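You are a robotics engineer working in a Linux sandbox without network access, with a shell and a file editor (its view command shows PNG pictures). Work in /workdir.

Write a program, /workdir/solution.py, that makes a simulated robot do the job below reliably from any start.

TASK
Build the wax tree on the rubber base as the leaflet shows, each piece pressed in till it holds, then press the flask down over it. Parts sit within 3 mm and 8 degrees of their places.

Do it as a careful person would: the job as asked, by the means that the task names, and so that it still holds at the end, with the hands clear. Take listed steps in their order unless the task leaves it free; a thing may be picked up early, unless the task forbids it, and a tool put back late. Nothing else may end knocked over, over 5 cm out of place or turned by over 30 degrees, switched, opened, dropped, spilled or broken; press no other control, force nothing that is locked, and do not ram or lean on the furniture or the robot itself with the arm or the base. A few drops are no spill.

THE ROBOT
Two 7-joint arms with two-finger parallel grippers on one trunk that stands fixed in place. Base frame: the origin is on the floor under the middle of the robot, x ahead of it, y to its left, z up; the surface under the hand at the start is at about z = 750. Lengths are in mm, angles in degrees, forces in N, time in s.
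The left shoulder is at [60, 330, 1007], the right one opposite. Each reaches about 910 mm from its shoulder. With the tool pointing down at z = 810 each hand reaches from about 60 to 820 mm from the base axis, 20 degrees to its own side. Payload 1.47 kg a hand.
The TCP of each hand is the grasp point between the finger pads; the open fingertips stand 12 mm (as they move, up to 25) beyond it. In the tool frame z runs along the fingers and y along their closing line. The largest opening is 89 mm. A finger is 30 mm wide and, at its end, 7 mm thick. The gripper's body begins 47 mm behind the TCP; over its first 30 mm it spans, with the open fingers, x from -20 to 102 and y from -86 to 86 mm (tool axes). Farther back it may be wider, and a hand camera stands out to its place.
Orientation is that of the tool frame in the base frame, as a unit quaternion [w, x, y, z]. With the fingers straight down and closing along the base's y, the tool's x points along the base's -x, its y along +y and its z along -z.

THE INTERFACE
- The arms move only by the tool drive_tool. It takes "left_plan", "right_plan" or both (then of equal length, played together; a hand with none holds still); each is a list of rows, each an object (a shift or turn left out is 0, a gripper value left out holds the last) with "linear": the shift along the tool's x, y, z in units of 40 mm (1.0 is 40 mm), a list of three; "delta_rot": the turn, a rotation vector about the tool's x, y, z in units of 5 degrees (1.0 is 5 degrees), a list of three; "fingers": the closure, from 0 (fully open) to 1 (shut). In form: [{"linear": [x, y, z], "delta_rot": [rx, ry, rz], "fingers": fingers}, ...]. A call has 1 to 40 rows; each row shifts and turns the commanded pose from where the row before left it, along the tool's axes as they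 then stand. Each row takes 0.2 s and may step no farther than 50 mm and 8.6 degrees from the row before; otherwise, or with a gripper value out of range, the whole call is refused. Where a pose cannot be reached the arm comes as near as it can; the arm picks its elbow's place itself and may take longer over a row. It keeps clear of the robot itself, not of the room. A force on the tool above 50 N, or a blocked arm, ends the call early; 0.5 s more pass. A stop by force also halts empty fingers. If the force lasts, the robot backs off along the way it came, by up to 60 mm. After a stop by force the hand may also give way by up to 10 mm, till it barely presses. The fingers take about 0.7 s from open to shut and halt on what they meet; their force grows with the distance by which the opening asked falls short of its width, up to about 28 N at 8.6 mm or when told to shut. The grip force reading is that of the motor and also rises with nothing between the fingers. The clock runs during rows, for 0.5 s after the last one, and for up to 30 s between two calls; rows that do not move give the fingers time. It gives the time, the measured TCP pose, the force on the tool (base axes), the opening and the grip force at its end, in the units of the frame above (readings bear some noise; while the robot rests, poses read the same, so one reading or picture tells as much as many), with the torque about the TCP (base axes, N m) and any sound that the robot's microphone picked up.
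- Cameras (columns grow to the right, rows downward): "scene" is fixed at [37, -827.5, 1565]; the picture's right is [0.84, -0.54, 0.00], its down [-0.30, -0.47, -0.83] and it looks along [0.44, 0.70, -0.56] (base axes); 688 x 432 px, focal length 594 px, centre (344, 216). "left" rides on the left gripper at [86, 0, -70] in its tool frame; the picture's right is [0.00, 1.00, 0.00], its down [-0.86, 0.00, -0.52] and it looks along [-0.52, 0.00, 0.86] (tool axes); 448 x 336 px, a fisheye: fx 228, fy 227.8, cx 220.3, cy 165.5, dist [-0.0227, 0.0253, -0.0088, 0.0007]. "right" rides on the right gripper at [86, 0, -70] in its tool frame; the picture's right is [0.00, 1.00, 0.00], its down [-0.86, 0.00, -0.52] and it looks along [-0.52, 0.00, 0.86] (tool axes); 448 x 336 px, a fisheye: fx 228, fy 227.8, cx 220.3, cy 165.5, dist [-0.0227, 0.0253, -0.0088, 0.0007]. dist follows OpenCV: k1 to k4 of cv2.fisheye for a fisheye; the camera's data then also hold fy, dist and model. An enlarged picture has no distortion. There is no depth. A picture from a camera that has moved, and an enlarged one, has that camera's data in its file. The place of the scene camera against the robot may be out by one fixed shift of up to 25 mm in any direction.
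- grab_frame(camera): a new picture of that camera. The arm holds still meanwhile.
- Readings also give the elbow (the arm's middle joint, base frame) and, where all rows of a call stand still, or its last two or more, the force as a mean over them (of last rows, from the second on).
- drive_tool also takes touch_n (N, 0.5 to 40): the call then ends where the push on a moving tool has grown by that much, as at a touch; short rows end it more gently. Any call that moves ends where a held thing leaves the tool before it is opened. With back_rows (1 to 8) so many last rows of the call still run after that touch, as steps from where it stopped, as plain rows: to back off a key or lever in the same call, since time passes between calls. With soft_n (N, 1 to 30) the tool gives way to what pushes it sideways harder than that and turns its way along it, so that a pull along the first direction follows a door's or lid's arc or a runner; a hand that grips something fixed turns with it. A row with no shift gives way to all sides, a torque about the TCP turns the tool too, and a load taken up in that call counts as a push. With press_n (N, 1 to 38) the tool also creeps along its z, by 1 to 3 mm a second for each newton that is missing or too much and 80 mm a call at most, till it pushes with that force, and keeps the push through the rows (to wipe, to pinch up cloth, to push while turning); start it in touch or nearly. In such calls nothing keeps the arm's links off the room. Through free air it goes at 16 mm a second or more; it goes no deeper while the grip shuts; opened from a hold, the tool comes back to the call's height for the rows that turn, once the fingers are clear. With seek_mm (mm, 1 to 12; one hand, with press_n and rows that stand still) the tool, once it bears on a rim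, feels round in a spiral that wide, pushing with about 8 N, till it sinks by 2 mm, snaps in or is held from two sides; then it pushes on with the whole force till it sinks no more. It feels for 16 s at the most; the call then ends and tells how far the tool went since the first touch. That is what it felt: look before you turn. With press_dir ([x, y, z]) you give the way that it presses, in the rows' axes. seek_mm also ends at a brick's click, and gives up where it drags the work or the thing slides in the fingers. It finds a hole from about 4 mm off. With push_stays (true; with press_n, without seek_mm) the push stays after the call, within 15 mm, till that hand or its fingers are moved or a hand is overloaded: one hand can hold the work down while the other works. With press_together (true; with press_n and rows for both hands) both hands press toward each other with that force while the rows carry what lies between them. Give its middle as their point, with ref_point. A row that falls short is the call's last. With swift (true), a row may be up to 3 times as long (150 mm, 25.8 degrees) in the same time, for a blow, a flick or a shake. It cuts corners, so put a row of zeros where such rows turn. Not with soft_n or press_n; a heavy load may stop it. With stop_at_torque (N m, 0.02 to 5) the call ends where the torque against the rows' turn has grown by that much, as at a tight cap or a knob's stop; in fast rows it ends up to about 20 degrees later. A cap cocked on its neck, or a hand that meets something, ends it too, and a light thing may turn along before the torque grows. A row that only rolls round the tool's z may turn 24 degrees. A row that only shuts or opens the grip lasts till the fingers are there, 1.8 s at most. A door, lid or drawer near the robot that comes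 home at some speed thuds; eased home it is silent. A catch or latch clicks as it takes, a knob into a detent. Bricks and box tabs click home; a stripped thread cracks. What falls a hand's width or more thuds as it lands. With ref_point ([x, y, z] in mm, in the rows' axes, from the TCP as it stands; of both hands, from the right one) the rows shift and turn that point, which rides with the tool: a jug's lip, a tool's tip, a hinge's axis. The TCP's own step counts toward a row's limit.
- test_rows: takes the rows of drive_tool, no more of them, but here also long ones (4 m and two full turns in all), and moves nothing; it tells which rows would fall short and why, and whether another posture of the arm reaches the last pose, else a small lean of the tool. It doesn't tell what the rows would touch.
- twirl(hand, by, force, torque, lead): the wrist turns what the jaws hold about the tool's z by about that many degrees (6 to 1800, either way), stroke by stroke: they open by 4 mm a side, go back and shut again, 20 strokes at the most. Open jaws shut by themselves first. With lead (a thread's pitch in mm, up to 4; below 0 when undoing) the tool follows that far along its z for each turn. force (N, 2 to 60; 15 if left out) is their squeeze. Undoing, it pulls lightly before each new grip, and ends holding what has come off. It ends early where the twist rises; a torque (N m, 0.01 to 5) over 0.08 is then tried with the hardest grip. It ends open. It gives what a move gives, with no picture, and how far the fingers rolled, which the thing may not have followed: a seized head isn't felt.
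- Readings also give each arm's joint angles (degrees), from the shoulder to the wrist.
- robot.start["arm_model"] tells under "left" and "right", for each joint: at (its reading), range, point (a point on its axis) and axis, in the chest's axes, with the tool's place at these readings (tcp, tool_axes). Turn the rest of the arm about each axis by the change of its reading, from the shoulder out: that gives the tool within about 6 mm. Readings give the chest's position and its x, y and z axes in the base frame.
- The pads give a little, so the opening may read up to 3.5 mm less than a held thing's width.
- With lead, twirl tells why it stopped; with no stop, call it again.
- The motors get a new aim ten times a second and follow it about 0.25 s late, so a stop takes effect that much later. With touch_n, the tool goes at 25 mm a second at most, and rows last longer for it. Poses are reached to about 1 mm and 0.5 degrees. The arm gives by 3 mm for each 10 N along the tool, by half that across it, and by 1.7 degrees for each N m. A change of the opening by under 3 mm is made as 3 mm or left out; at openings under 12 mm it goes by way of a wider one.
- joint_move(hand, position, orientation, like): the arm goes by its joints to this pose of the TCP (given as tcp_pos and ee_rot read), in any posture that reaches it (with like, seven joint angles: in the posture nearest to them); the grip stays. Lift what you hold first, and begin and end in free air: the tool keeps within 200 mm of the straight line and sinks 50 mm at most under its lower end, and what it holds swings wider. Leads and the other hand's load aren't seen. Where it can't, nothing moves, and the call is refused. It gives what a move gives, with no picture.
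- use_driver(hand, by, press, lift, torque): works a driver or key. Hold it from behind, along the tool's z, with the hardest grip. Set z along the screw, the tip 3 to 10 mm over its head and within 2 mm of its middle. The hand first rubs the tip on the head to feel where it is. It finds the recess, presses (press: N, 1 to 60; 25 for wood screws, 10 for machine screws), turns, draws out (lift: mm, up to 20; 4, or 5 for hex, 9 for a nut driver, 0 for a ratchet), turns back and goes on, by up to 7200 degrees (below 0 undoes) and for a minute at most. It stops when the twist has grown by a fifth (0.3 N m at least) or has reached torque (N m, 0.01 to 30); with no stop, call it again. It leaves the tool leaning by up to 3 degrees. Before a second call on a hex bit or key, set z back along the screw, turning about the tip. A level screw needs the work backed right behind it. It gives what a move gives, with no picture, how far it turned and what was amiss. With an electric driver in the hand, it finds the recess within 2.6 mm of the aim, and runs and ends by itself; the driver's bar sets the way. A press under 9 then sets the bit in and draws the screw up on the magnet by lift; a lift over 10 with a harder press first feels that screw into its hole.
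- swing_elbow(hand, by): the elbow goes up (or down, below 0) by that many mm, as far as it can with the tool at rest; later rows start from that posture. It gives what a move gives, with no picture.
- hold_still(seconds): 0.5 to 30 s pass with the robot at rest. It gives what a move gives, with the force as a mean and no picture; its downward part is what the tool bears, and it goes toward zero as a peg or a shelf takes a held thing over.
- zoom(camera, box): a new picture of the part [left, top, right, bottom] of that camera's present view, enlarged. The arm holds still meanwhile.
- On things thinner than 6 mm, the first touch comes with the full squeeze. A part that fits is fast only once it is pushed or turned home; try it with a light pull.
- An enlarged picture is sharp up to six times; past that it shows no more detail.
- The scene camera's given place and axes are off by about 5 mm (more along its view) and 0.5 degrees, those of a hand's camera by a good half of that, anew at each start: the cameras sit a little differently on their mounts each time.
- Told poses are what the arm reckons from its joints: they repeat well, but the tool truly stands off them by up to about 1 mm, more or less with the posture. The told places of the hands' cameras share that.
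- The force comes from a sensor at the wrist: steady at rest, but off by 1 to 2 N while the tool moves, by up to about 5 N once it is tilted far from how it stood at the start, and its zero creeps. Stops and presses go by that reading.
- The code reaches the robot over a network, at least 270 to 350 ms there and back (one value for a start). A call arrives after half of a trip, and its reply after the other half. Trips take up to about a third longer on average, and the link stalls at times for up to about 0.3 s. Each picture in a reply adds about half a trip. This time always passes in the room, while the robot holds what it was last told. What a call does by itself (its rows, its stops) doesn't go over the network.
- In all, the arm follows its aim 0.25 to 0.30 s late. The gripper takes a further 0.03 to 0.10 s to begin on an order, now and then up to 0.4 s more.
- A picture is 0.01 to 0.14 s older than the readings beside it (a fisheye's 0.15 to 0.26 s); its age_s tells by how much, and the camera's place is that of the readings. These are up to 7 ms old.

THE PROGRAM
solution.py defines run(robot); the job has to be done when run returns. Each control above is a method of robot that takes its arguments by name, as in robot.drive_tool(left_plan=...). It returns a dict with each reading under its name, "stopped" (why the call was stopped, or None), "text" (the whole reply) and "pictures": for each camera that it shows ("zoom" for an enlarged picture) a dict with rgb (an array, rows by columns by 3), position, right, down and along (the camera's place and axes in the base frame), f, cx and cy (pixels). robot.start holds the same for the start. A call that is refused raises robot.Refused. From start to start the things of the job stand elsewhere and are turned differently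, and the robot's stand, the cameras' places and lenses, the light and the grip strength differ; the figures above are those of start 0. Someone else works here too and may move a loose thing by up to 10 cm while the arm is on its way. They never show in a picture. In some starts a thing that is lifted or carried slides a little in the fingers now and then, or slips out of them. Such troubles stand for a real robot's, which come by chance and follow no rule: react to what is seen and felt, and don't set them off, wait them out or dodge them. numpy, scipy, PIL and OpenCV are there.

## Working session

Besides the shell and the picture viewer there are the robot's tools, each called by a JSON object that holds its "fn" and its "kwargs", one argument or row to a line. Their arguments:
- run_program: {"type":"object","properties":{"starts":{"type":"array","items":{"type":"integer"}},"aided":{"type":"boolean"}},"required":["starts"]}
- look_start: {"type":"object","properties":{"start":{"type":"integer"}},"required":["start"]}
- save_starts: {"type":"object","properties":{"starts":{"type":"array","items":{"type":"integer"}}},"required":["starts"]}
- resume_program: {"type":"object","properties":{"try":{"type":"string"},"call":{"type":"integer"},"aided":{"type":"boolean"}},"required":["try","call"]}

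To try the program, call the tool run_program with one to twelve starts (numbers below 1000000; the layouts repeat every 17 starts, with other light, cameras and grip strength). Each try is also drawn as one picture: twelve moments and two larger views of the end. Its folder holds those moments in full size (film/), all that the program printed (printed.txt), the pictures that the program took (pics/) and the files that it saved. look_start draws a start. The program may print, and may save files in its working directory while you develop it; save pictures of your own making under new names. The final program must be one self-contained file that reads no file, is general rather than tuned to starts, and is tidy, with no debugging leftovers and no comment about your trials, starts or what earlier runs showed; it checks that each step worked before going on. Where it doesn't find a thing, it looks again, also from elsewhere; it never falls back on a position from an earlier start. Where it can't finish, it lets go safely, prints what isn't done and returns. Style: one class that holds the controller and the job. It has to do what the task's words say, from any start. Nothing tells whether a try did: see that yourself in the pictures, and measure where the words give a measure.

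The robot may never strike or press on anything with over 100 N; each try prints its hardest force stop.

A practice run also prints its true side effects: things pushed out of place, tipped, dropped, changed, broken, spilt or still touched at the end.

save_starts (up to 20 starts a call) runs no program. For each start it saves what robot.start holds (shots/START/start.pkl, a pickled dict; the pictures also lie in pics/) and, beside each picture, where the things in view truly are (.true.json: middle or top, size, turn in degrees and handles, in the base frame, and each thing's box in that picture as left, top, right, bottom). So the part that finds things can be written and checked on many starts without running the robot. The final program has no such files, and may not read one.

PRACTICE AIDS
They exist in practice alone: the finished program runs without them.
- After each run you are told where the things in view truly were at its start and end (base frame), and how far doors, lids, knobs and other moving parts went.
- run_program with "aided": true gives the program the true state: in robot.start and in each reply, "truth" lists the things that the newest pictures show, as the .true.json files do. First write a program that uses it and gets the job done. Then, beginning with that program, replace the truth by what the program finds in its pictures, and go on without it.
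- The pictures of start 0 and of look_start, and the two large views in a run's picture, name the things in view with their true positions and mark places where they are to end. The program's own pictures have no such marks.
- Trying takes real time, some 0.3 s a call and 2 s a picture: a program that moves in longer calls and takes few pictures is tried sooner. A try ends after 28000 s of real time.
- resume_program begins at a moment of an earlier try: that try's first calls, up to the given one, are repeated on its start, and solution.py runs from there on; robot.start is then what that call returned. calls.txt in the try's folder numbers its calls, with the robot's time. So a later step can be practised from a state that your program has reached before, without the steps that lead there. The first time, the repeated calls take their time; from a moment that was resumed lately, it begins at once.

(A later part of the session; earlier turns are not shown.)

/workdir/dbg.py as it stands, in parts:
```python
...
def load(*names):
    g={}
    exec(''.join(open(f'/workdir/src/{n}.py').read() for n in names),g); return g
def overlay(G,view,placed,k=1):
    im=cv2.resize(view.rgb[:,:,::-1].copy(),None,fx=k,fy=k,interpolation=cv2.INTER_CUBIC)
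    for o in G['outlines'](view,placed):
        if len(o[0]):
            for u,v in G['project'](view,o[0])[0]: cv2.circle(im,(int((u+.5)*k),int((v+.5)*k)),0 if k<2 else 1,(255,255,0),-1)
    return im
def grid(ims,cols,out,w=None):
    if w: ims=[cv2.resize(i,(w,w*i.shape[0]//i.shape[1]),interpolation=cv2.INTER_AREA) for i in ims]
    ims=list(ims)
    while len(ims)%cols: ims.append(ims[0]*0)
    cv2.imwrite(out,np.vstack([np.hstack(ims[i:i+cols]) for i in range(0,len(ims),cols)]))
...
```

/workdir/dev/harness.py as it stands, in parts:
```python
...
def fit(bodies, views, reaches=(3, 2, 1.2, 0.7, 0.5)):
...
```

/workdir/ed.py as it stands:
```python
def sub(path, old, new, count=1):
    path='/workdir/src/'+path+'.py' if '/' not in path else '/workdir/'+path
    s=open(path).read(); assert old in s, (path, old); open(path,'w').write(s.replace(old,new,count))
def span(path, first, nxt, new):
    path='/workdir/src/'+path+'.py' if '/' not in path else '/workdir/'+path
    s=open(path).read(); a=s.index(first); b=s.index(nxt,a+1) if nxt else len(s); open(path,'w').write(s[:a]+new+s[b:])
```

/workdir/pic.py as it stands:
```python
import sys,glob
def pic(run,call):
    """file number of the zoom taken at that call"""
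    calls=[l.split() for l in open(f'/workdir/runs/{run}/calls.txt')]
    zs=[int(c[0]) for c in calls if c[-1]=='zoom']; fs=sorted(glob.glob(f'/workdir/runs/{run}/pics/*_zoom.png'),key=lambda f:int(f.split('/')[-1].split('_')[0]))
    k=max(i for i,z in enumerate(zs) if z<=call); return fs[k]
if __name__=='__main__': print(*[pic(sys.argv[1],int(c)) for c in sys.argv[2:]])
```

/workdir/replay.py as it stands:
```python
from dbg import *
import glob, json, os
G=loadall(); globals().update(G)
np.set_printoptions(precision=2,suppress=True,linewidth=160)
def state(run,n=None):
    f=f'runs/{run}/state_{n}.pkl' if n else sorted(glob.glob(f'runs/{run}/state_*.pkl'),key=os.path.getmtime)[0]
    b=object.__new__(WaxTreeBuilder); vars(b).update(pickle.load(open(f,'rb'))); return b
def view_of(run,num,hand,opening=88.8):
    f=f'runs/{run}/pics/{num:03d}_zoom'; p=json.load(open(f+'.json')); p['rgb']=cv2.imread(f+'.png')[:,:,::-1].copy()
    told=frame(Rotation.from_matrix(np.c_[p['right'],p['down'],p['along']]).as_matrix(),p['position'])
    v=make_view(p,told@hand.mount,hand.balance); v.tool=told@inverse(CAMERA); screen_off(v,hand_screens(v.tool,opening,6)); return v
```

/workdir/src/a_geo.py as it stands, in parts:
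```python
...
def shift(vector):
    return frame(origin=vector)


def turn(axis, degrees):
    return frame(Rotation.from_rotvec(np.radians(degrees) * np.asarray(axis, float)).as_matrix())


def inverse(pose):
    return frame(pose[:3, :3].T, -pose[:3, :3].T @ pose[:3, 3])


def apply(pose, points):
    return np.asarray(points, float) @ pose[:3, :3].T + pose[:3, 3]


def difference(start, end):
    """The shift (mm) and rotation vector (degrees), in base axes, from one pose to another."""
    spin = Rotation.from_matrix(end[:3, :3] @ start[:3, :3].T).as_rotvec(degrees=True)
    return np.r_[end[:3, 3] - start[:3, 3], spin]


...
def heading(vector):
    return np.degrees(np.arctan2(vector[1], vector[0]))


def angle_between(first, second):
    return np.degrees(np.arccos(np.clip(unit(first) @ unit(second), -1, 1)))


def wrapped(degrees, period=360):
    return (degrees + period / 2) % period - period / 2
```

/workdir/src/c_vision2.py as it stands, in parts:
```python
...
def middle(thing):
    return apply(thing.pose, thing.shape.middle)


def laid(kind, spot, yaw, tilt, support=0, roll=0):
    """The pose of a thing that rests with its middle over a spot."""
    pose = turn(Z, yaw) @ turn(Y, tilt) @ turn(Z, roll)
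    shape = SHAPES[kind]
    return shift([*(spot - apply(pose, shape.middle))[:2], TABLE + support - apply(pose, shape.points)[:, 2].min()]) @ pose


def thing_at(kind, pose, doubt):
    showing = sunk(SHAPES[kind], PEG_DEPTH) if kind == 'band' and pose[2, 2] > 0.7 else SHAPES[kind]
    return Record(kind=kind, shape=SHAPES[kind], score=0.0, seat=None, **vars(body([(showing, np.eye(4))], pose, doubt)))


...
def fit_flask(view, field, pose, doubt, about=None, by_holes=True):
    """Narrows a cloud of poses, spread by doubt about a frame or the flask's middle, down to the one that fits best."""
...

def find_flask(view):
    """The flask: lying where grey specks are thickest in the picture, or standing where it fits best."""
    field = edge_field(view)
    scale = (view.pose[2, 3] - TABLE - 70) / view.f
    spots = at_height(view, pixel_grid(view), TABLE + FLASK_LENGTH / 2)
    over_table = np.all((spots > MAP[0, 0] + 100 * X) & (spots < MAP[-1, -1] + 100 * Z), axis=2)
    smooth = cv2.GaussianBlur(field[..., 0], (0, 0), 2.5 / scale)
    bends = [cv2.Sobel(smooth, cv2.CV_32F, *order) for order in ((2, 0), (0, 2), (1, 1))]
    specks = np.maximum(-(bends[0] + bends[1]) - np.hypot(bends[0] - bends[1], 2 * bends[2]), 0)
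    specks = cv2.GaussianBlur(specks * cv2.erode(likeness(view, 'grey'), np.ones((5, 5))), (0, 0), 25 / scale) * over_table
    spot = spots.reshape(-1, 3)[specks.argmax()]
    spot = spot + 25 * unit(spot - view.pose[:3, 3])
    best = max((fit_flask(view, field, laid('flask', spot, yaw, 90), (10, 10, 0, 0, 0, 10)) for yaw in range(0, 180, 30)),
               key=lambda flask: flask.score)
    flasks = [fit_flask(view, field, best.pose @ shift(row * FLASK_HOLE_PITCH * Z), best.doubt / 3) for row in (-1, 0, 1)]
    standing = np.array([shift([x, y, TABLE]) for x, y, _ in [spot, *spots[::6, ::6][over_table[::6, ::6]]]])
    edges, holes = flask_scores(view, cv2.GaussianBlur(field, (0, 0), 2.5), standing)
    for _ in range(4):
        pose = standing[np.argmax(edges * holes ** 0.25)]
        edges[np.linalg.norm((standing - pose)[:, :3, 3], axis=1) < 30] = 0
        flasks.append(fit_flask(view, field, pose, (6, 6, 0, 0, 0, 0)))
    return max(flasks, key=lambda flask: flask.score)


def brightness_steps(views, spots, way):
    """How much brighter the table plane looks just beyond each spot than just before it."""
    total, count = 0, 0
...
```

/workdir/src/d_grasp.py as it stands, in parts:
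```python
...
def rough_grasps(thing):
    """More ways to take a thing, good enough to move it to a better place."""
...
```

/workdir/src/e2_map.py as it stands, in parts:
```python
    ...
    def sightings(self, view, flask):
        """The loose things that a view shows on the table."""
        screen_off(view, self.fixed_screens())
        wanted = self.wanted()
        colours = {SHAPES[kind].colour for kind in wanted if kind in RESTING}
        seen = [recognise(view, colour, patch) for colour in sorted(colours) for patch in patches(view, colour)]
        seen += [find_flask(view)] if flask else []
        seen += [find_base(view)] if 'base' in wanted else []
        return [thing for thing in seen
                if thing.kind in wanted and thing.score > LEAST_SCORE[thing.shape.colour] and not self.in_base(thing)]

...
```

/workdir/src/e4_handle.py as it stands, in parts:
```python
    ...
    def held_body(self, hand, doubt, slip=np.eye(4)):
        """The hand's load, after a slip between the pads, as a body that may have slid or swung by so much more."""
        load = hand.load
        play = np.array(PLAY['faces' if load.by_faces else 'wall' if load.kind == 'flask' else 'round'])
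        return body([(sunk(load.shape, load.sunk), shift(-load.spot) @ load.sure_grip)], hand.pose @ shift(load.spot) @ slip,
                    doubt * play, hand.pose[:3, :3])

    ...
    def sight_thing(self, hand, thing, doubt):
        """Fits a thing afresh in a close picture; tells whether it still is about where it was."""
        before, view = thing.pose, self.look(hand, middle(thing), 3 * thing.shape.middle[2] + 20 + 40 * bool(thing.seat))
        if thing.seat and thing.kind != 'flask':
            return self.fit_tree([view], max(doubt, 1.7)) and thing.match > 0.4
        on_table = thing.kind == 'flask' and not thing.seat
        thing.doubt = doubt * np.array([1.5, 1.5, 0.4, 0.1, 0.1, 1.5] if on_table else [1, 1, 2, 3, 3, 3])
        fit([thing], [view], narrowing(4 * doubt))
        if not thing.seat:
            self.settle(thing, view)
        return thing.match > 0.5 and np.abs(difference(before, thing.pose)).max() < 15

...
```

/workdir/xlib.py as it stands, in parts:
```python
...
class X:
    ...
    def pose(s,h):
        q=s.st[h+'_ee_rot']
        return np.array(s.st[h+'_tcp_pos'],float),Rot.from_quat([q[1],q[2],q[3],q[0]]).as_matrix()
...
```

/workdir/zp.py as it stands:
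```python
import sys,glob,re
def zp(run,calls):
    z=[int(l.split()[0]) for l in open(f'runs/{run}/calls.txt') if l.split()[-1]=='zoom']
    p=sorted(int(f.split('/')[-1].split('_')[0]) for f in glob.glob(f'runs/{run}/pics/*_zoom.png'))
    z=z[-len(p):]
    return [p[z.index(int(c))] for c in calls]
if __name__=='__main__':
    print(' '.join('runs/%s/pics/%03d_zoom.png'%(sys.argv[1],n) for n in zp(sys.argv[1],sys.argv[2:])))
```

View /workdir/v/m.jpg

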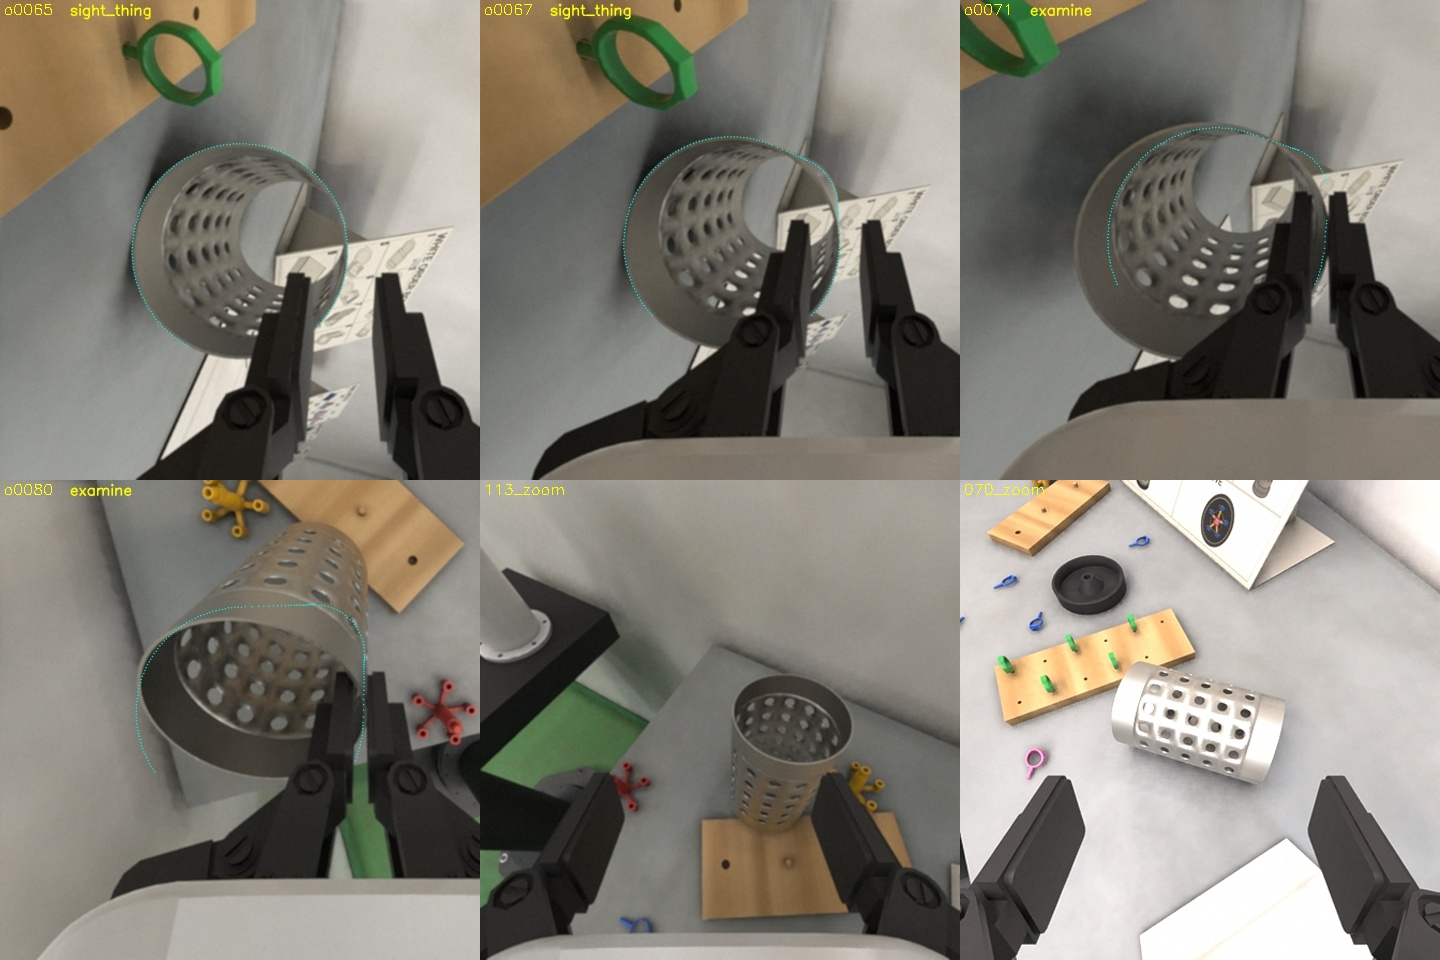

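```bash
cd /workdir && sed -n 95,210p src/c_vision.py; cat bench.py | head -80
```

```text
    numbers = np.zeros(view.size, np.uint8)
    for _, number, _, pixels in sorted(hulls, key=lambda hull: -hull[0]):
        cv2.fillConvexPoly(numbers, np.int32(np.round(pixels * 16)), number + 1, shift=4)
    return numbers, hulls


def outlines(view, placed):
    """For each placed shape the points of its outline that should show, and the outward normals."""
    numbers, hulls = paint(view, placed)
    colours = np.array([0] + [COLOURS.index(shape.colour) for shape, _ in placed])
    found = []
    for number, (shape, pose) in enumerate(placed):
        own = [hull for hull in hulls if hull[1] == number]
        first = np.concatenate([hull[2] for hull in own])
        second = np.concatenate([np.roll(hull[2], -1) for hull in own])
        start = np.concatenate([hull[3] for hull in own])
        edge = np.concatenate([np.roll(hull[3], -1, axis=0) for hull in own]) - start
        length = np.linalg.norm(edge, axis=1) + 1e-6
        run = np.cumsum(length)
        along = np.arange(1, run[-1], 3.0)
        which = np.searchsorted(run, along)
        part = 1 - ((run[which] - along) / length[which])[:, None]
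        pixels = start[which] + part * edge[which]
        normal = (edge[:, ::-1] * [1, -1] / length[:, None])[which]
        keep = np.flatnonzero(in_picture(view, pixels, 5))
        if len(keep):
            probes = pixels[keep, None] + np.array([-1.5, 1.6, 3, 4.5])[:, None] * normal[keep, None]
            probes = sample(numbers, probes, nearest=True)
            keep = keep[(probes[:, 0] == number + 1) & np.all(colours[probes[:, 1:]] != colours[number + 1], axis=1)]
        ends = first[which[keep]], second[which[keep]]
        points = apply(pose, shape.points[ends[0]] * (1 - part[keep]) + shape.points[ends[1]] * part[keep])
        shown = ~screened(view, points)
        found.append((points[shown], normal[keep][shown]))
    return found


def find_edges(view, colour, pixels, normals, reach):
    """How far along each normal the colour ends, in pixels, and whether it does so within reach."""
    steps = np.arange(-reach - 4, reach + 5)
    places = pixels[:, None] + steps[:, None] * normals[:, None]
    share = tinted(view, colour, places)
    drop = (share[:, 1:-7] + share[:, 2:-6] + share[:, 3:-5] - share[:, 5:-3] - share[:, 6:-2] - share[:, 7:-1]) / 3
    best = np.argmax(drop * (1 - 0.5 * np.abs(steps[4:-4]) / reach), axis=1)
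    rows = np.arange(len(best))
    window = places[rows[:, None], best[:, None] + np.arange(1, 8)]
    tone = sample(view.light, window)[..., None] if colour == 'black' else sample(view.hue, window)
    contrast = tone[:, :1] - tone[:, -1:]
    inside = np.sum((tone - tone[:, -1:]) * contrast, axis=2) / (np.sum(contrast ** 2, axis=2) + 1e-9)
    offset = steps[4:-4][best] - 3.5 + np.clip(inside, 0, 1).sum(axis=1)
    return offset, (drop[rows, best] > 0.4) & in_picture(view, window[:, 3], 3)


def body(parts, pose, doubt, axes=np.eye(3)):
    """A rigid group of (shape, pose in the group); doubt is the spread of its pose, in mm and degrees along the axes."""
    return Record(parts=parts, pose=pose, doubt=np.broadcast_to(np.array(doubt, float), 6), axes=axes, match=0.0, count=0)


def narrowing(reach):
    """Ever smaller reaches for a fit, from about this one on."""
    return [step for step in (12, 8, 5, 3, 2, 1.2, 0.7, 0.5) if step <= max(reach, 1.2)]


def fit(bodies, views, reaches=(3, 2, 1.2, 0.7, 0.5)):
    """Moves the bodies, and the views whose place is in doubt, till the outlines lie on the pictures' edges.

    Each round looks for edges within its reach (mm).  A body's match is the share of its outline that agrees, in all
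    or in a view that shows enough of it; its support is how many points agree, less some for those that don't.
    """
    movers = bodies + views
    believed = [mover.pose for mover in movers]
    doubt = np.concatenate([one.doubt for one in bodies] + [[view.doubt] * 3 + [0] * 3 for view in views]) + 1e-4
    axes = block_diag(*[one.axes for one in bodies for _ in range(2)], np.eye(6 * len(views)))
    trust = axes @ np.diag(doubt ** -2) @ axes.T
    owners = [index for index, one in enumerate(bodies) for _ in one.parts]
    for reach in reaches:
        placed = [(shape, one.pose @ pose) for one in bodies for shape, pose in one.parts]
        slopes, gaps, spans, whose, counts = [np.zeros((0, len(doubt)))], [[]], [[]], [[]], np.zeros((len(bodies), len(views)))
        for column, view in enumerate(views, len(bodies)):
            for index, (shape, _), (points, normals) in zip(owners, placed, outlines(view, placed)):
                if not len(points) or shape.colour == 'grey':
                    continue
                pixels, depth = project(view, points)
                scale = depth.mean() / view.f
                offset, seen = find_edges(view, shape.colour, pixels, normals, int(np.clip(reach / scale, 3, 40)))
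                slant = np.sum(normals * (pixels - view.centre), axis=1) / view.f
                push = np.c_[normals, -slant] @ view.pose[:3, :3].T
                slope = np.zeros((len(points), len(doubt)))
                slope[:, 6 * index:6 * index + 3] = push
                slope[:, 6 * index + 3:6 * index + 6] = np.radians(np.cross(points - bodies[index].pose[:3, 3], push))
                slope[:, 6 * column:6 * column + 3] = -push
                slopes.append(slope[seen])
                gaps.append((offset * depth / view.f)[seen])
                spans.append(np.full(seen.sum(), max(0.25, 1.5 * scale)))
                whose.append(np.full(seen.sum(), index * len(views) + column - len(bodies)))
                counts[index, column - len(bodies)] += len(points)
        slopes, gaps, spans, whose = map(np.concatenate, (slopes, gaps, spans, whose))
        drift = np.concatenate([difference(then, mover.pose) for then, mover in zip(believed, movers)])
        change = np.zeros(len(doubt))
        for tighten in (0.6, 0.4, 0.25, 0.2):
            weight = (1 + ((gaps - slopes @ change) / np.maximum(spans, tighten * reach)) ** 2) ** -2 / (2 * spans) ** 2
            change = np.linalg.solve((slopes.T * weight) @ slopes + trust, (slopes.T * weight) @ gaps - trust @ drift)
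        for mover, step in zip(movers, change.reshape(-1, 6)):
            mover.pose = nudged(mover.pose, step)
    agreeing = np.bincount(np.int32(whose), np.abs(gaps - slopes @ change) < 1.5 * spans, counts.size).reshape(counts.shape)
    for one, agrees, count in zip(bodies, agreeing, counts):
        one.count, one.match = count.sum(), min(agrees.sum() / max(count.sum(), 1), *(agrees + 20) / (count + 20))
        one.support = agrees.sum() - 0.5 * (count - agrees).sum()
        shape, pose = one.parts[0]
        if shape.colour == 'grey':
            field = edge_field(views[0])
            far, near = (fit_flask(views[0], field, one.pose @ pose, part * one.doubt, frame(one.axes, one.pose[:3, 3]), by_holes=False)
                         for part in (1, 0.3))
            flask = far if far.match > near.match + 0.03 else near
            one.pose, one.match, one.support = flask.pose @ inverse(pose), 1.4 * flask.match, flask.match - 0.33


from dbg import *
import time
G=loadall(); globals().update(G)
MAPS=pickle.load(open('maps.pkl','rb'))
def builder(n):
    b=WaxTreeBuilder(Record(start=pickle.load(open(f'shots/{n}/start.pkl','rb')))); m=MAPS[n]
    b.things=[thing_at(k,P,1) for k,P in m['things']]; b.wood=m['wood'].copy(); b.leaflet=m['leaflet']; b.wall=m['wall']
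    base=[t for t in b.things if t.kind=='base'][0]; b.things=[t for t in b.things if t is not base]
    b.tree=body([(SHAPES['base'],np.eye(4))],base.pose,1)
    if b.leaflet is not None: b.front=apply(b.leaflet,[(0,-210,0),(0,210,0)])[:,0].min()-50
    return b
```

```bash
cd /workdir && cat dbg.py | head -50; ls runs/058_start72/state_*; tail -30 runs/058_start72/printed.txt | cut -c1-200; ls runs | grep -v start | head; ls t_*.py
```

```text
import pickle, numpy as np, cv2
np.set_printoptions(precision=2,suppress=True,linewidth=170)
def load(*names):
    g={}
    exec(''.join(open(f'/workdir/src/{n}.py').read() for n in names),g); return g
def overlay(G,view,placed,k=1):
    im=cv2.resize(view.rgb[:,:,::-1].copy(),None,fx=k,fy=k,interpolation=cv2.INTER_CUBIC)
    for o in G['outlines'](view,placed):
        if len(o[0]):
            for u,v in G['project'](view,o[0])[0]: cv2.circle(im,(int((u+.5)*k),int((v+.5)*k)),0 if k<2 else 1,(255,255,0),-1)
    return im
def grid(ims,cols,out,w=None):
    if w: ims=[cv2.resize(i,(w,w*i.shape[0]//i.shape[1]),interpolation=cv2.INTER_AREA) for i in ims]
    ims=list(ims)
    while len(ims)%cols: ims.append(ims[0]*0)
    cv2.imwrite(out,np.vstack([np.hstack(ims[i:i+cols]) for i in range(0,len(ims),cols)]))
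def survey(n):
    return pickle.load(open(f'/workdir/runs/{9 if n<9 else 10:03d}_start{n}/log.pkl','rb'))
def toview(G,l,bal=(1,1,1)):
    v=G['make_view'](l['pic'],l['pose'],bal); v.tool=l['tool']; return v
import glob,json
def loadall():
    g={}
    exec(''.join(open(f).read() for f in sorted(glob.glob('/workdir/src/*.py'))),g); return g
def truths(n):
    T=[]
    for l in survey(n):
        for t in l['truth']:
            if not any(t['name']==u['name'] and t['centre']==u['centre'] for u in T): T.append(t)
    return T
runs/058_start72/state_46.pkl
runs/058_start72/state_50.pkl
runs/058_start72/state_84.pkl
t_board.py
t_cal.py
t_edge.py
t_f.py
t_first.py
t_fl.py
t_fl2.py
t_flask.py
t_leaf.py
t_lie.py
t_map.py
t_mount.py
t_plan.py
t_rand.py
t_rec.py
t_rec2.py
t_rim.py
t_room.py
t_stand.py
t_stem.py
t_stuck.py
t_tip.py
t_watch.py
t_zoom.py
```

```bash
cd /workdir && cat t_fl2.py; echo; cat t_stand.py | head -40; cat > t_tilt.py <<'EOF'
from replay import *
from zp import zp
import time,sys
run='058_start72'
b=state(run,84)
z=[int(l.split()[0]) for l in open(f'runs/{run}/calls.txt') if l.split()[-1]=='zoom']
z=[c for c in z if 85<c<210]
ims=[]
for c in z:
    n=zp(run,[c])[0]
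    p=json.load(open(f'runs/{run}/pics/{n:03d}_zoom.json'))
    if p['position'][1]<0: continue
    v=view_of(run,n,b.hands[0]); v.rgb=cv2.imread(f'runs/{run}/pics/{n:03d}_zoom.png')[:,:,::-1]
    t=time.time(); f=G['find_flask'](v)
    print(c,np.int32(p['position']),middle(f),'tilt %.0f s%.2f m%.2f'%(angle_between(f.pose[:3,2],Z),f.score,f.match),'%.1fs'%(time.time()-t),flush=True)
    ims.append(overlay(G,v,[(f.shape,f.pose)],1))
grid(ims,5,'v/m.jpg',380)
EOF
python3 t_tilt.py
```

```text
from replay import *
import time
ims=[]
for st,num,truth in ((42,69,(393,-102,-69)),(42,72,(393,-102,-69)),(57,90,(393,-95,-58)),(72,108,(393,-95,-58))):
    b=state('038_start7',st); v=view_of('038_start7',num,b.hands[0],20.4)
    rs=np.random.default_rng(1)
    for k in range(4):
        P=laid('flask',np.array([*truth[:2],0])+rs.normal(0,2,3)*(k>0),truth[2]+90+rs.normal(0,3)*(k>0),90)
        t=thing_at('flask',P,2*np.array([1,1,2,3,3,3])); t0=time.time(); fit([t],[v],narrowing(8)); ax=t.pose[:3,2]
        end=max([apply(t.pose,z*Z) for z in (0,150)],key=lambda p:p[0])
        print(num,truth,middle(t).round(1),'yaw %.1f tilt %.1f m%.2f'%(wrapped(heading(ax)-90,180),angle_between(ax,Z),t.match),'end',end.round(1),'%.1fs'%(time.time()-t0))
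    ims.append(overlay(G,v,[(t.shape,t.pose)],2))
grid(ims,4,'v/m.jpg',450)
for st,num in ((42,60),(57,80)):
    b=state('038_start7',st); v=view_of('038_start7',num,b.hands[0]); f=find_flask(v); print(middle(f),wrapped(heading(f.pose[:3,2])-90,180),f.match,f.score)

from replay import *
import time
cases=[('028_start23',995,1067,(545,219)),('028_start23',1034,1107,(545,219)),('028_start22',784,854,(497,139)),('028_start22',784,867,(497,139))]
import pic
cases.append(('028_start19',750,int(pic.pic('028_start19',755).split('/')[-1].split('_')[0]),(544,-41)))
for run,n,p,true in cases:
    ns=sorted(int(f.split('_')[-1][:-4]) for f in glob.glob(f'runs/{run}/state_*.pkl')); n=min(ns,key=lambda k:abs(k-n))
    b=state(run,n); v=view_of(run,p,b.hands[0]); screen_off(v,b.fixed_screens())
    t=time.time(); f=find_flask(v); t=time.time()-t
    g=fit_flask(v,edge_field(v),shift([*true,TABLE]),(6,6,0,0,0,0))
    px=project(v,apply(g.pose,g.shape.skin[::10]))[0]
    print(run,p,'map',[middle(x) for x in b.things],'found',middle(f),'%.2f %.2f'%(f.score,f.match),'true',middle(g),'%.2f %.2f'%(g.score,g.match),'free %.2f'%sample(np.float32(v.free),px).mean(),'%.1fs'%t)
91 [ 560  208 1069] [556.81 326.24 825.  ] tilt 0 s0.25 m0.47 2.8s
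112 [ 627   74 1072] [835.77 167.75 825.  ] tilt 0 s0.18 m0.33 2.9s
117 [ 459   77 1072] [619.06  36.2  825.  ] tilt 0 s0.20 m0.38 2.7s
121 [ 458  345 1072] [559.34 317.79 825.  ] tilt 0 s0.23 m0.50 2.6s
126 [ 628  345 1072] [820.89 296.56 825.  ] tilt 0 s0.23 m0.39 2.8s
149 [ 673   36 1043] [837.6   62.17 794.5 ] tilt 90 s0.17 m0.24 2.9s
154 [ 504   35 1043] [342.1   42.36 825.  ] tilt 0 s0.26 m0.35 2.9s
159 [ 503  305 1044] [581.   298.15 825.  ] tilt 0 s0.28 m0.39 3.0s
165 [ 673  306 1043] [827.44 291.   825.  ] tilt 0 s0.22 m0.42 3.2s
185 [ 569  173 1053] [565.65 386.71 794.5 ] tilt 90 s0.25 m0.36 3.0s
190 [ 399  174 1053] [307.07 147.03 825.  ] tilt 0 s0.19 m0.37 2.8s
195 [ 399  370 1053] [346.18 305.26 825.  ] tilt 0 s0.19 m0.36 2.8s
200 [ 569  370 1054] [575.65 295.22 825.  ] tilt 0 s0.29 m0.48 3.0s
```

View /workdir/v/m.jpg

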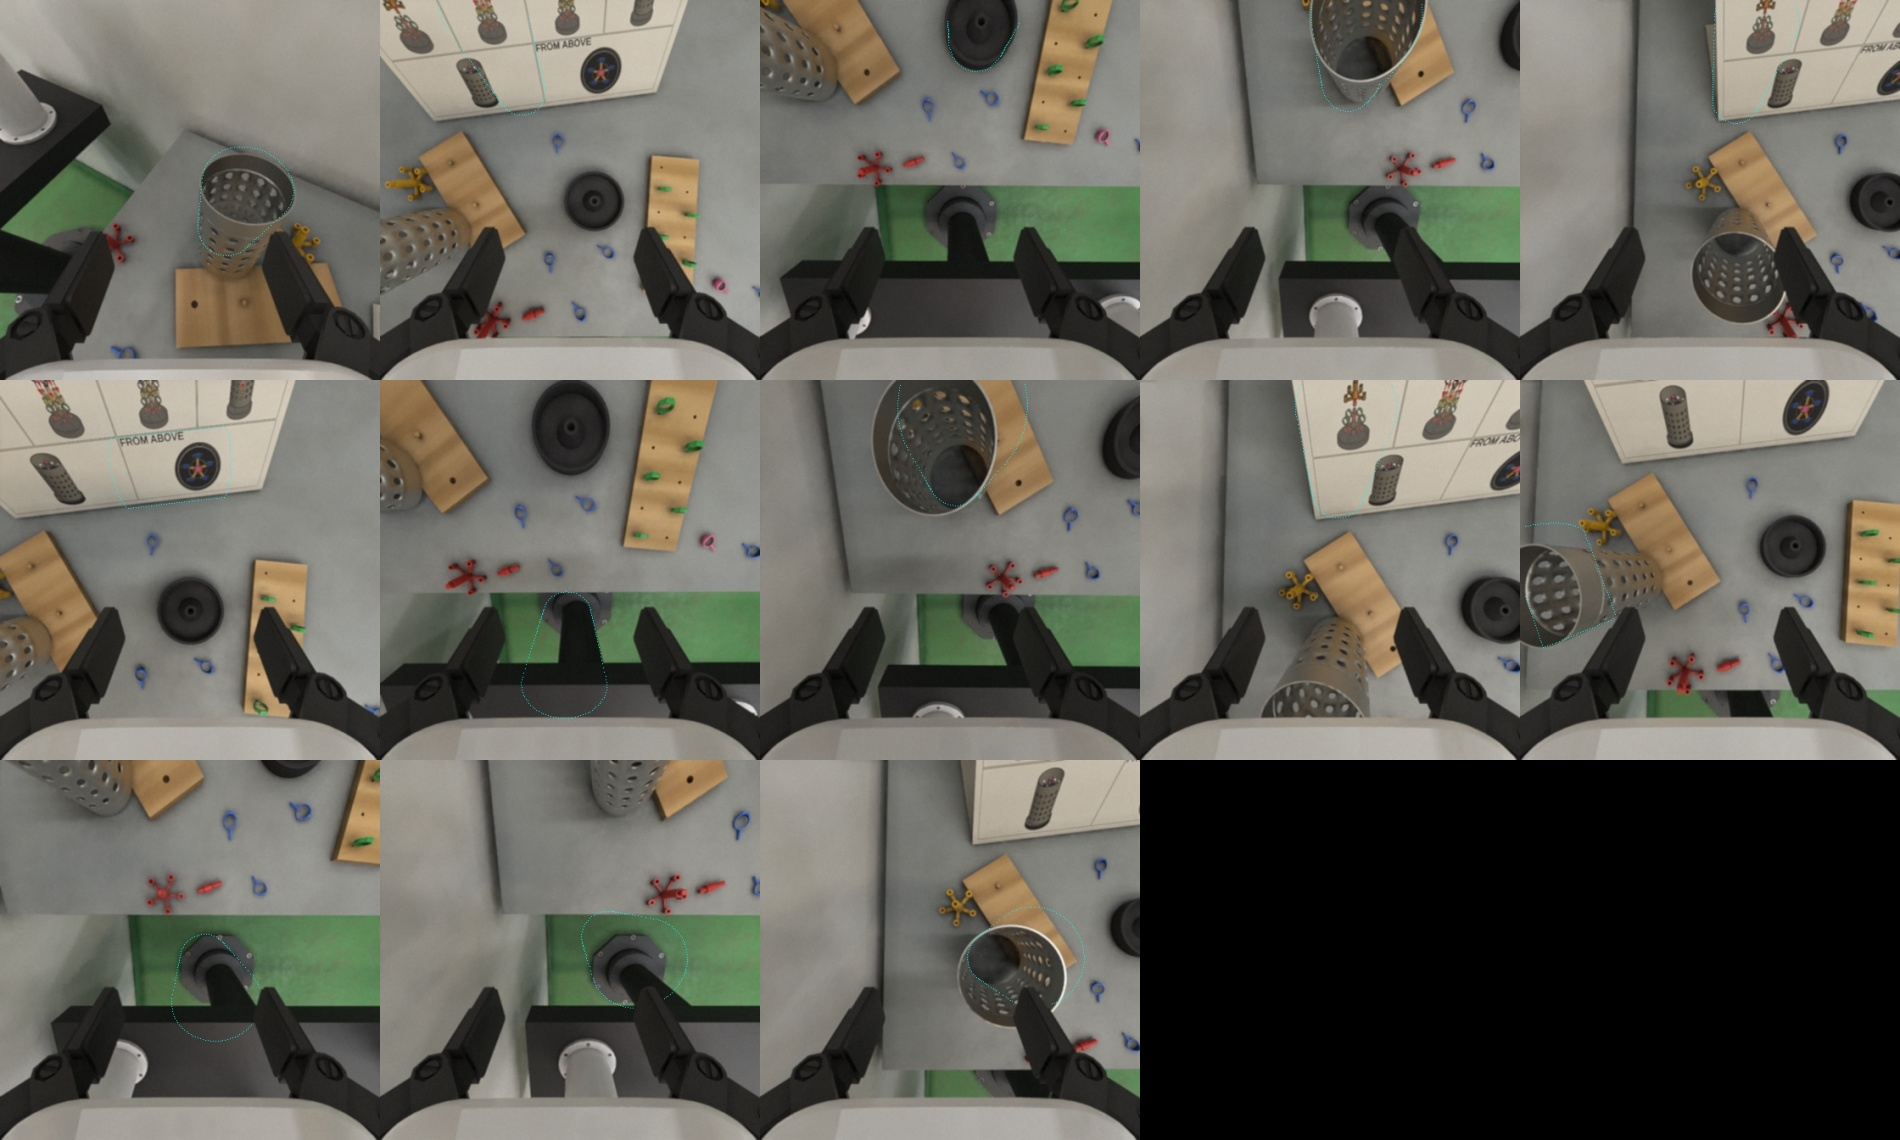

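```bash
cd /workdir && cat > /tmp/e.py <<'EOF'
from ed import *
sub('c_vision2','''    """The flask: lying where grey specks are thickest in the picture, or standing where it fits best."""''','''    """The flask: lying where grey specks are thickest in the picture or standing where it fits best, and maybe propped on something."""''')
sub('c_vision2','''        flasks.append(fit_flask(view, field, pose, (6, 6, 0, 0, 0, 0)))
    return max(flasks, key=lambda flask: flask.score)
''','''        flasks.append(fit_flask(view, field, pose, (6, 6, 0, 0, 0, 0)))
    flasks.sort(key=lambda flask: -flask.score)
    propped = [fit_flask(view, field, shift(7 * Z) @ flask.pose, (12, 12, 4, 7, 7, 4)) for flask in flasks[:3]]
    propped = max((fit_flask(view, field, flask.pose, flask.doubt / 2) for flask in propped), key=lambda flask: flask.score)
    return propped if propped.score > max(1.3 * flasks[0].score, 0.42) else flasks[0]
''')
EOF
PYTHONPATH=.:$PYTHONPATH python3 /tmp/e.py; sed -i 's/v.rgb=cv2/screen_off(v,b.fixed_screens()); v.rgb=cv2/' t_tilt.py; python3 t_tilt.py
```

```text
91 [ 560  208 1069] [564.73 308.54 828.19] tilt 12 s0.55 m0.66 4.1s
112 [ 627   74 1072] [569.28 302.22 825.  ] tilt 0 s0.13 m0.19 4.2s
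117 [ 459   77 1072] [599.57  51.75 834.98] tilt 20 s0.42 m0.57 4.2s
121 [ 458  345 1072] [565.88 308.22 834.51] tilt 11 s0.46 m0.85 4.0s
126 [ 628  345 1072] [564.93 306.88 828.63] tilt 11 s0.50 m0.79 4.0s
149 [ 673   36 1043] [620.37  49.18 825.  ] tilt 0 s0.13 m0.26 4.0s
154 [ 504   35 1043] [342.1   42.36 825.  ] tilt 0 s0.26 m0.35 4.0s
159 [ 503  305 1044] [581.   298.15 825.  ] tilt 0 s0.28 m0.39 3.9s
165 [ 673  306 1043] [564.32 307.25 831.08] tilt 11 s0.46 m0.53 3.9s
185 [ 569  173 1053] [565.25 309.3  830.03] tilt 11 s0.48 m0.55 4.2s
190 [ 399  174 1053] [307.07 147.03 825.  ] tilt 0 s0.19 m0.37 4.0s
195 [ 399  370 1053] [346.18 305.26 825.  ] tilt 0 s0.19 m0.36 4.0s
200 [ 569  370 1054] [575.65 295.22 825.  ] tilt 0 s0.29 m0.48 4.2s
```

View /workdir/v/m.jpg

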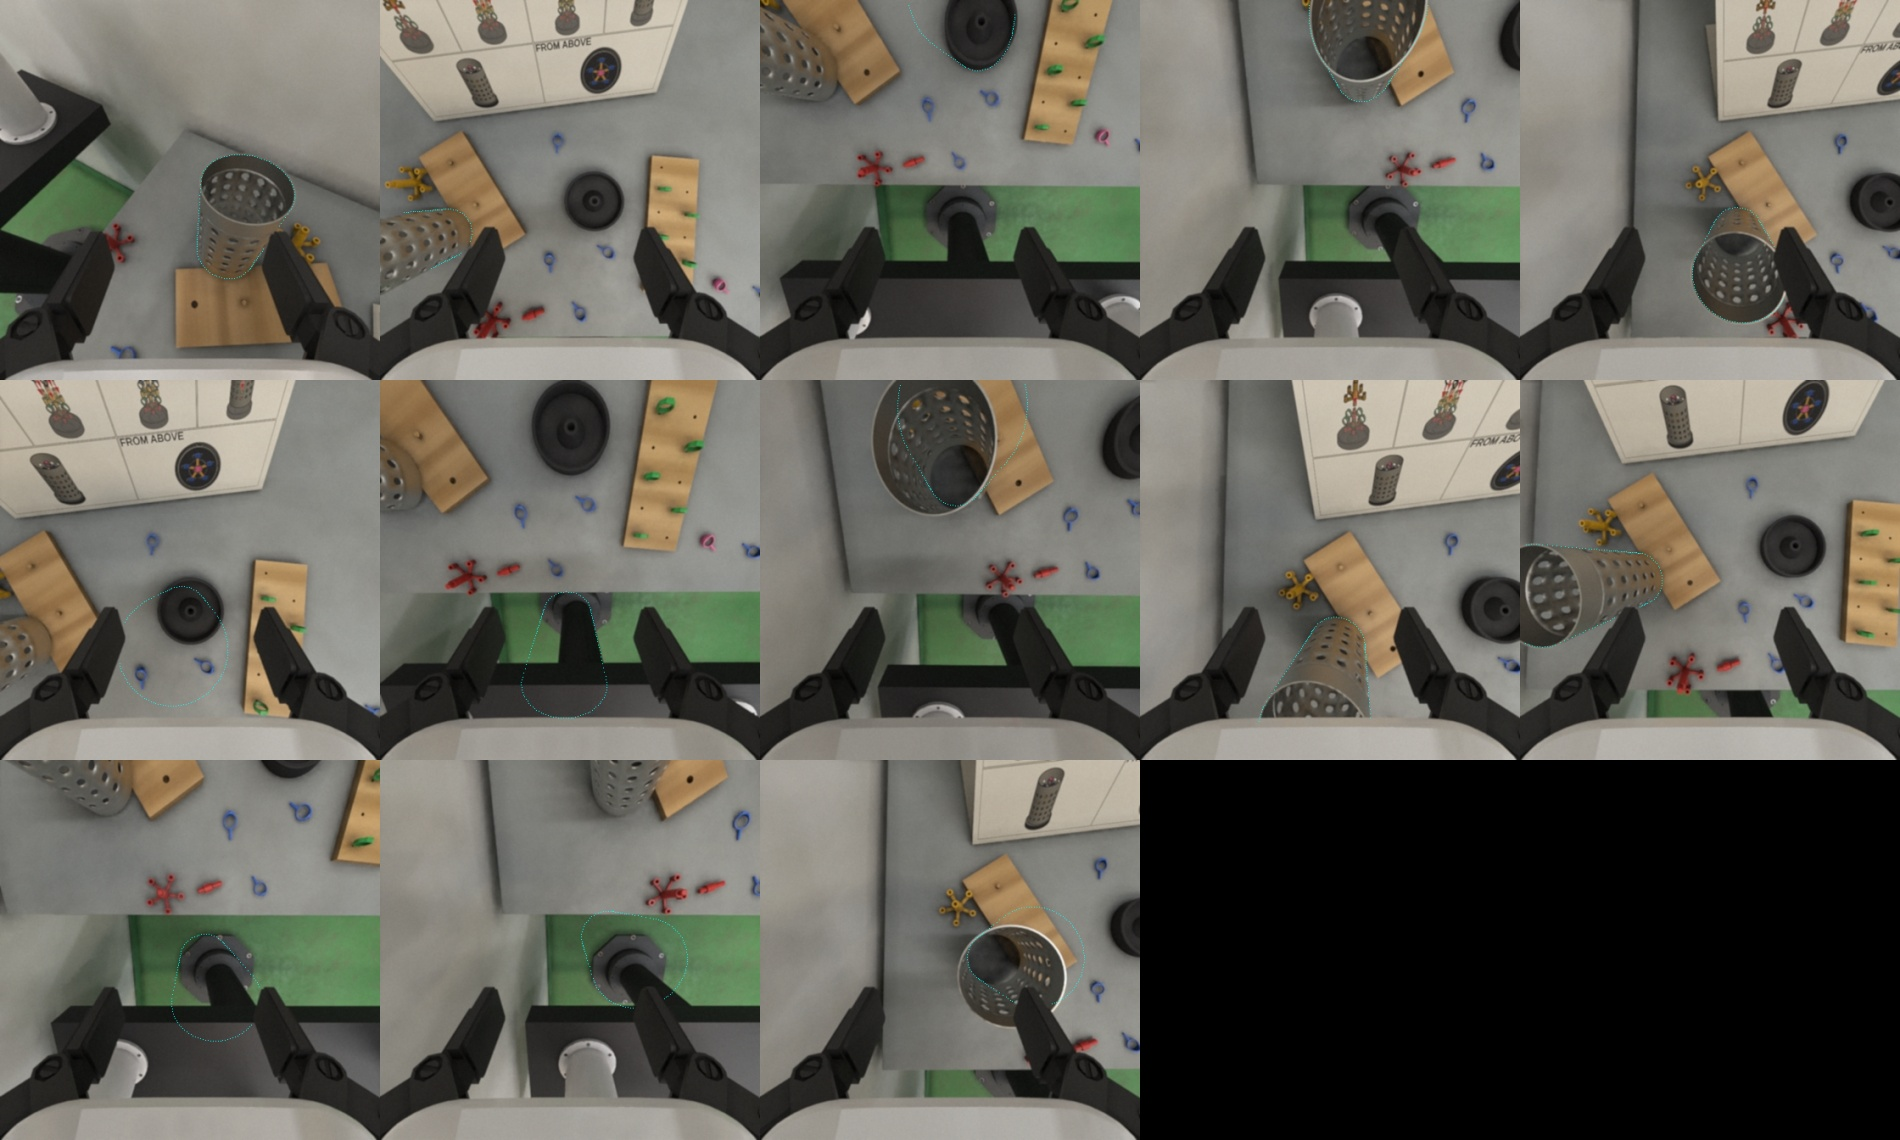

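```bash
cd /workdir && cat > /tmp/e.py <<'EOF'
from ed import *
sub('c_vision2','''def find_flask(view):
    """The flask: lying where grey specks are thickest in the picture or standing where it fits best, and maybe propped on something."""''','''def find_flask(view, may_lean):
    """The flask: lying where grey specks are thickest in the picture, standing where it fits best, or else propped on something."""''')
sub('c_vision2','''    flasks.sort(key=lambda flask: -flask.score)
    propped = [fit_flask(view, field, shift(7 * Z) @ flask.pose, (12, 12, 4, 7, 7, 4)) for flask in flasks[:3]]
    propped = max((fit_flask(view, field, flask.pose, flask.doubt / 2) for flask in propped), key=lambda flask: flask.score)
    return propped if propped.score > max(1.3 * flasks[0].score, 0.42) else flasks[0]
''','''    for level in sorted(flasks, key=lambda flask: -flask.score)[:3 * may_lean]:
        propped = fit_flask(view, field, shift(7 * Z) @ level.pose, (12, 12, 4, 7, 7, 4))
        flasks.append(fit_flask(view, field, propped.pose, propped.doubt / 2))
        flasks[-1].score *= 0.8
    return max(flasks, key=lambda flask: flask.score)
''')
sub('e2_map',"seen += [find_flask(view)] if flask else []","seen += [find_flask(view, may_lean=wanted == ['flask'])] if flask else []")
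sub('e4_handle','''        on_table = thing.kind == 'flask' and not thing.seat
        thing.doubt = doubt * np.array([1.5, 1.5, 0.4, 0.1, 0.1, 1.5] if on_table else [1, 1, 2, 3, 3, 3])
''','''        level = thing.kind == 'flask' and not thing.seat and abs(wrapped(angle_between(before[:3, 2], Z), 90)) < 2
        thing.doubt = doubt * np.array([1.5, 1.5, 0.4, 0.1, 0.1, 1.5] if level else [1, 1, 2, 3, 3, 3])
''')
EOF
PYTHONPATH=.:$PYTHONPATH python3 /tmp/e.py; sed -i "s/G\['find_flask'\](v)/G['find_flask'](v,True)/" t_tilt.py
cat > t_swing.py <<'EOF'
from replay import *
from zp import zp
import time,sys
run='058_start72'
b=state(run,50); h=b.hands[0]
fl=[t for t in b.things if t.kind=='flask'][0]
def V(c,op):
    n=zp(run,[c])[0]; v=view_of(run,n,h,op); v.rgb=cv2.imread(f'runs/{run}/pics/{n:03d}_zoom.png')[:,:,::-1]; return v
v=V(56,88.8) if 0 else None
v=V(65,20)
t=thing_at('flask',laid('flask',np.array([650.2,-258.1,0]),heading(fl.pose[:3,2]),90),(3,3,.8,.2,.2,3)); fit([t],[v]); v=V(67,20); fit([t],[v]); print(middle(t),t.match)
tool=v.tool.copy(); tool[:3,3]=[596.3,-192.4,837.8]
g=min(rough_grasps(t),key=lambda g:np.abs(difference(g.tool,tool)).sum()); print(difference(g.tool,tool))
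grip=inverse(tool)@t.pose; spot=apply(inverse(tool),g.spot)*[1,0,1]
h.load=Record(kind='flask',shape=t.shape,width=4,by_faces=False,spot=spot,grip=grip,first_grip=grip,sure_grip=grip,source=t.pose,sunk=0)
ims=[]
for c,op in ((71,6.8),(80,5.6)):
    v=V(c,op); h.pose=v.tool; h.opening=op
    for name,doubt,slips in (('now',1,[np.eye(4)]),('A',np.array([4,1.5,4,1.5,4,1.5]),[turn(Y,s) for s in (-40,-20,0,20,40)]),('B',np.array([4,4,4,8,4,6]),[turn(Y,s) for s in (-40,-20,0,20,40)])):
        res=[]
        for s in slips:
            k=b.held_body(h,doubt,s); p0=b.held_body(h,1).pose; t0=time.time(); fit([k],[v]); res.append(k)
            print(c,name,'m%.2f'%k.match,(difference(p0,k.pose).reshape(2,3)@k.axes).ravel(),'%.1fs'%(time.time()-t0))
        k=max(res,key=lambda k:k.match); ims.append(overlay(G,v,[(k.parts[0][0],k.pose@k.parts[0][1])],2))
grid(ims,3,'v/m.jpg',500)
EOF
python3 t_swing.py
```

```text
[ 649.73 -259.29  794.43] 0.7402113122543476
[-0.48  0.1   0.53  0.1  -0.34  0.01]
71 now m0.34 [-1.83  0.47  1.92 -1.36 -2.94 -1.43] 0.5s
71 A m0.35 [ -4.25   0.62   6.22  -0.48 -30.99  -1.11] 0.5s
71 A m0.35 [ -2.95   0.59   5.27  -0.23 -31.18  -1.18] 0.5s
71 A m0.42 [ 5.39  0.06 -8.7  -0.27 -2.77 -0.65] 0.5s
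71 A m0.36 [ 3.    0.62 -6.69  1.15 17.44  1.24] 0.5s
71 A m0.31 [ 2.88  0.47 -3.56  1.72 26.73  0.9 ] 0.5s
71 B m0.32 [  0.8    0.62   0.1   -1.69 -38.58  -0.64] 0.5s
71 B m0.47 [ 2.08 -0.74 -1.4  -6.37 -6.76 -4.59] 0.5s
71 B m0.64 [-0.02 -0.25  0.8   8.1  -0.42  5.23] 0.5s
71 B m0.64 [ 0.24 -0.18  0.66  8.25 -0.37  4.93] 0.4s
71 B m0.33 [ 1.88  0.2   0.59  7.51 25.38  3.24] 0.4s
80 now m0.26 [ 0.54 -0.34 -0.89 -0.69  4.7  -0.51] 0.4s
80 A m0.35 [  8.72  -0.53   5.73  -0.56 -26.98   0.3 ] 0.5s
80 A m0.35 [  8.75  -0.53   5.85  -0.38 -26.95   0.13] 0.5s
80 A m0.90 [ 3.02  0.1   4.94 -1.84 31.01  0.34] 0.4s
80 A m0.92 [ 3.39  0.18  4.58 -1.63 31.19  0.03] 0.4s
80 A m0.92 [ 3.5   0.19  4.62 -1.58 31.17 -0.1 ] 0.4s
80 B m0.35 [  5.95  -0.91   1.97  -4.74 -26.92   4.85] 0.4s
80 B m0.35 [  5.69  -1.03   1.59  -5.26 -26.96   5.32] 0.4s
80 B m0.70 [ 3.38 -0.33  3.96 -2.74 30.23 -0.11] 0.5s
80 B m0.92 [ 2.03  0.15  4.54 -2.11 31.2   1.82] 0.4s
80 B m0.92 [ 1.5   0.15  4.6  -2.26 31.22  2.51] 0.4s
```

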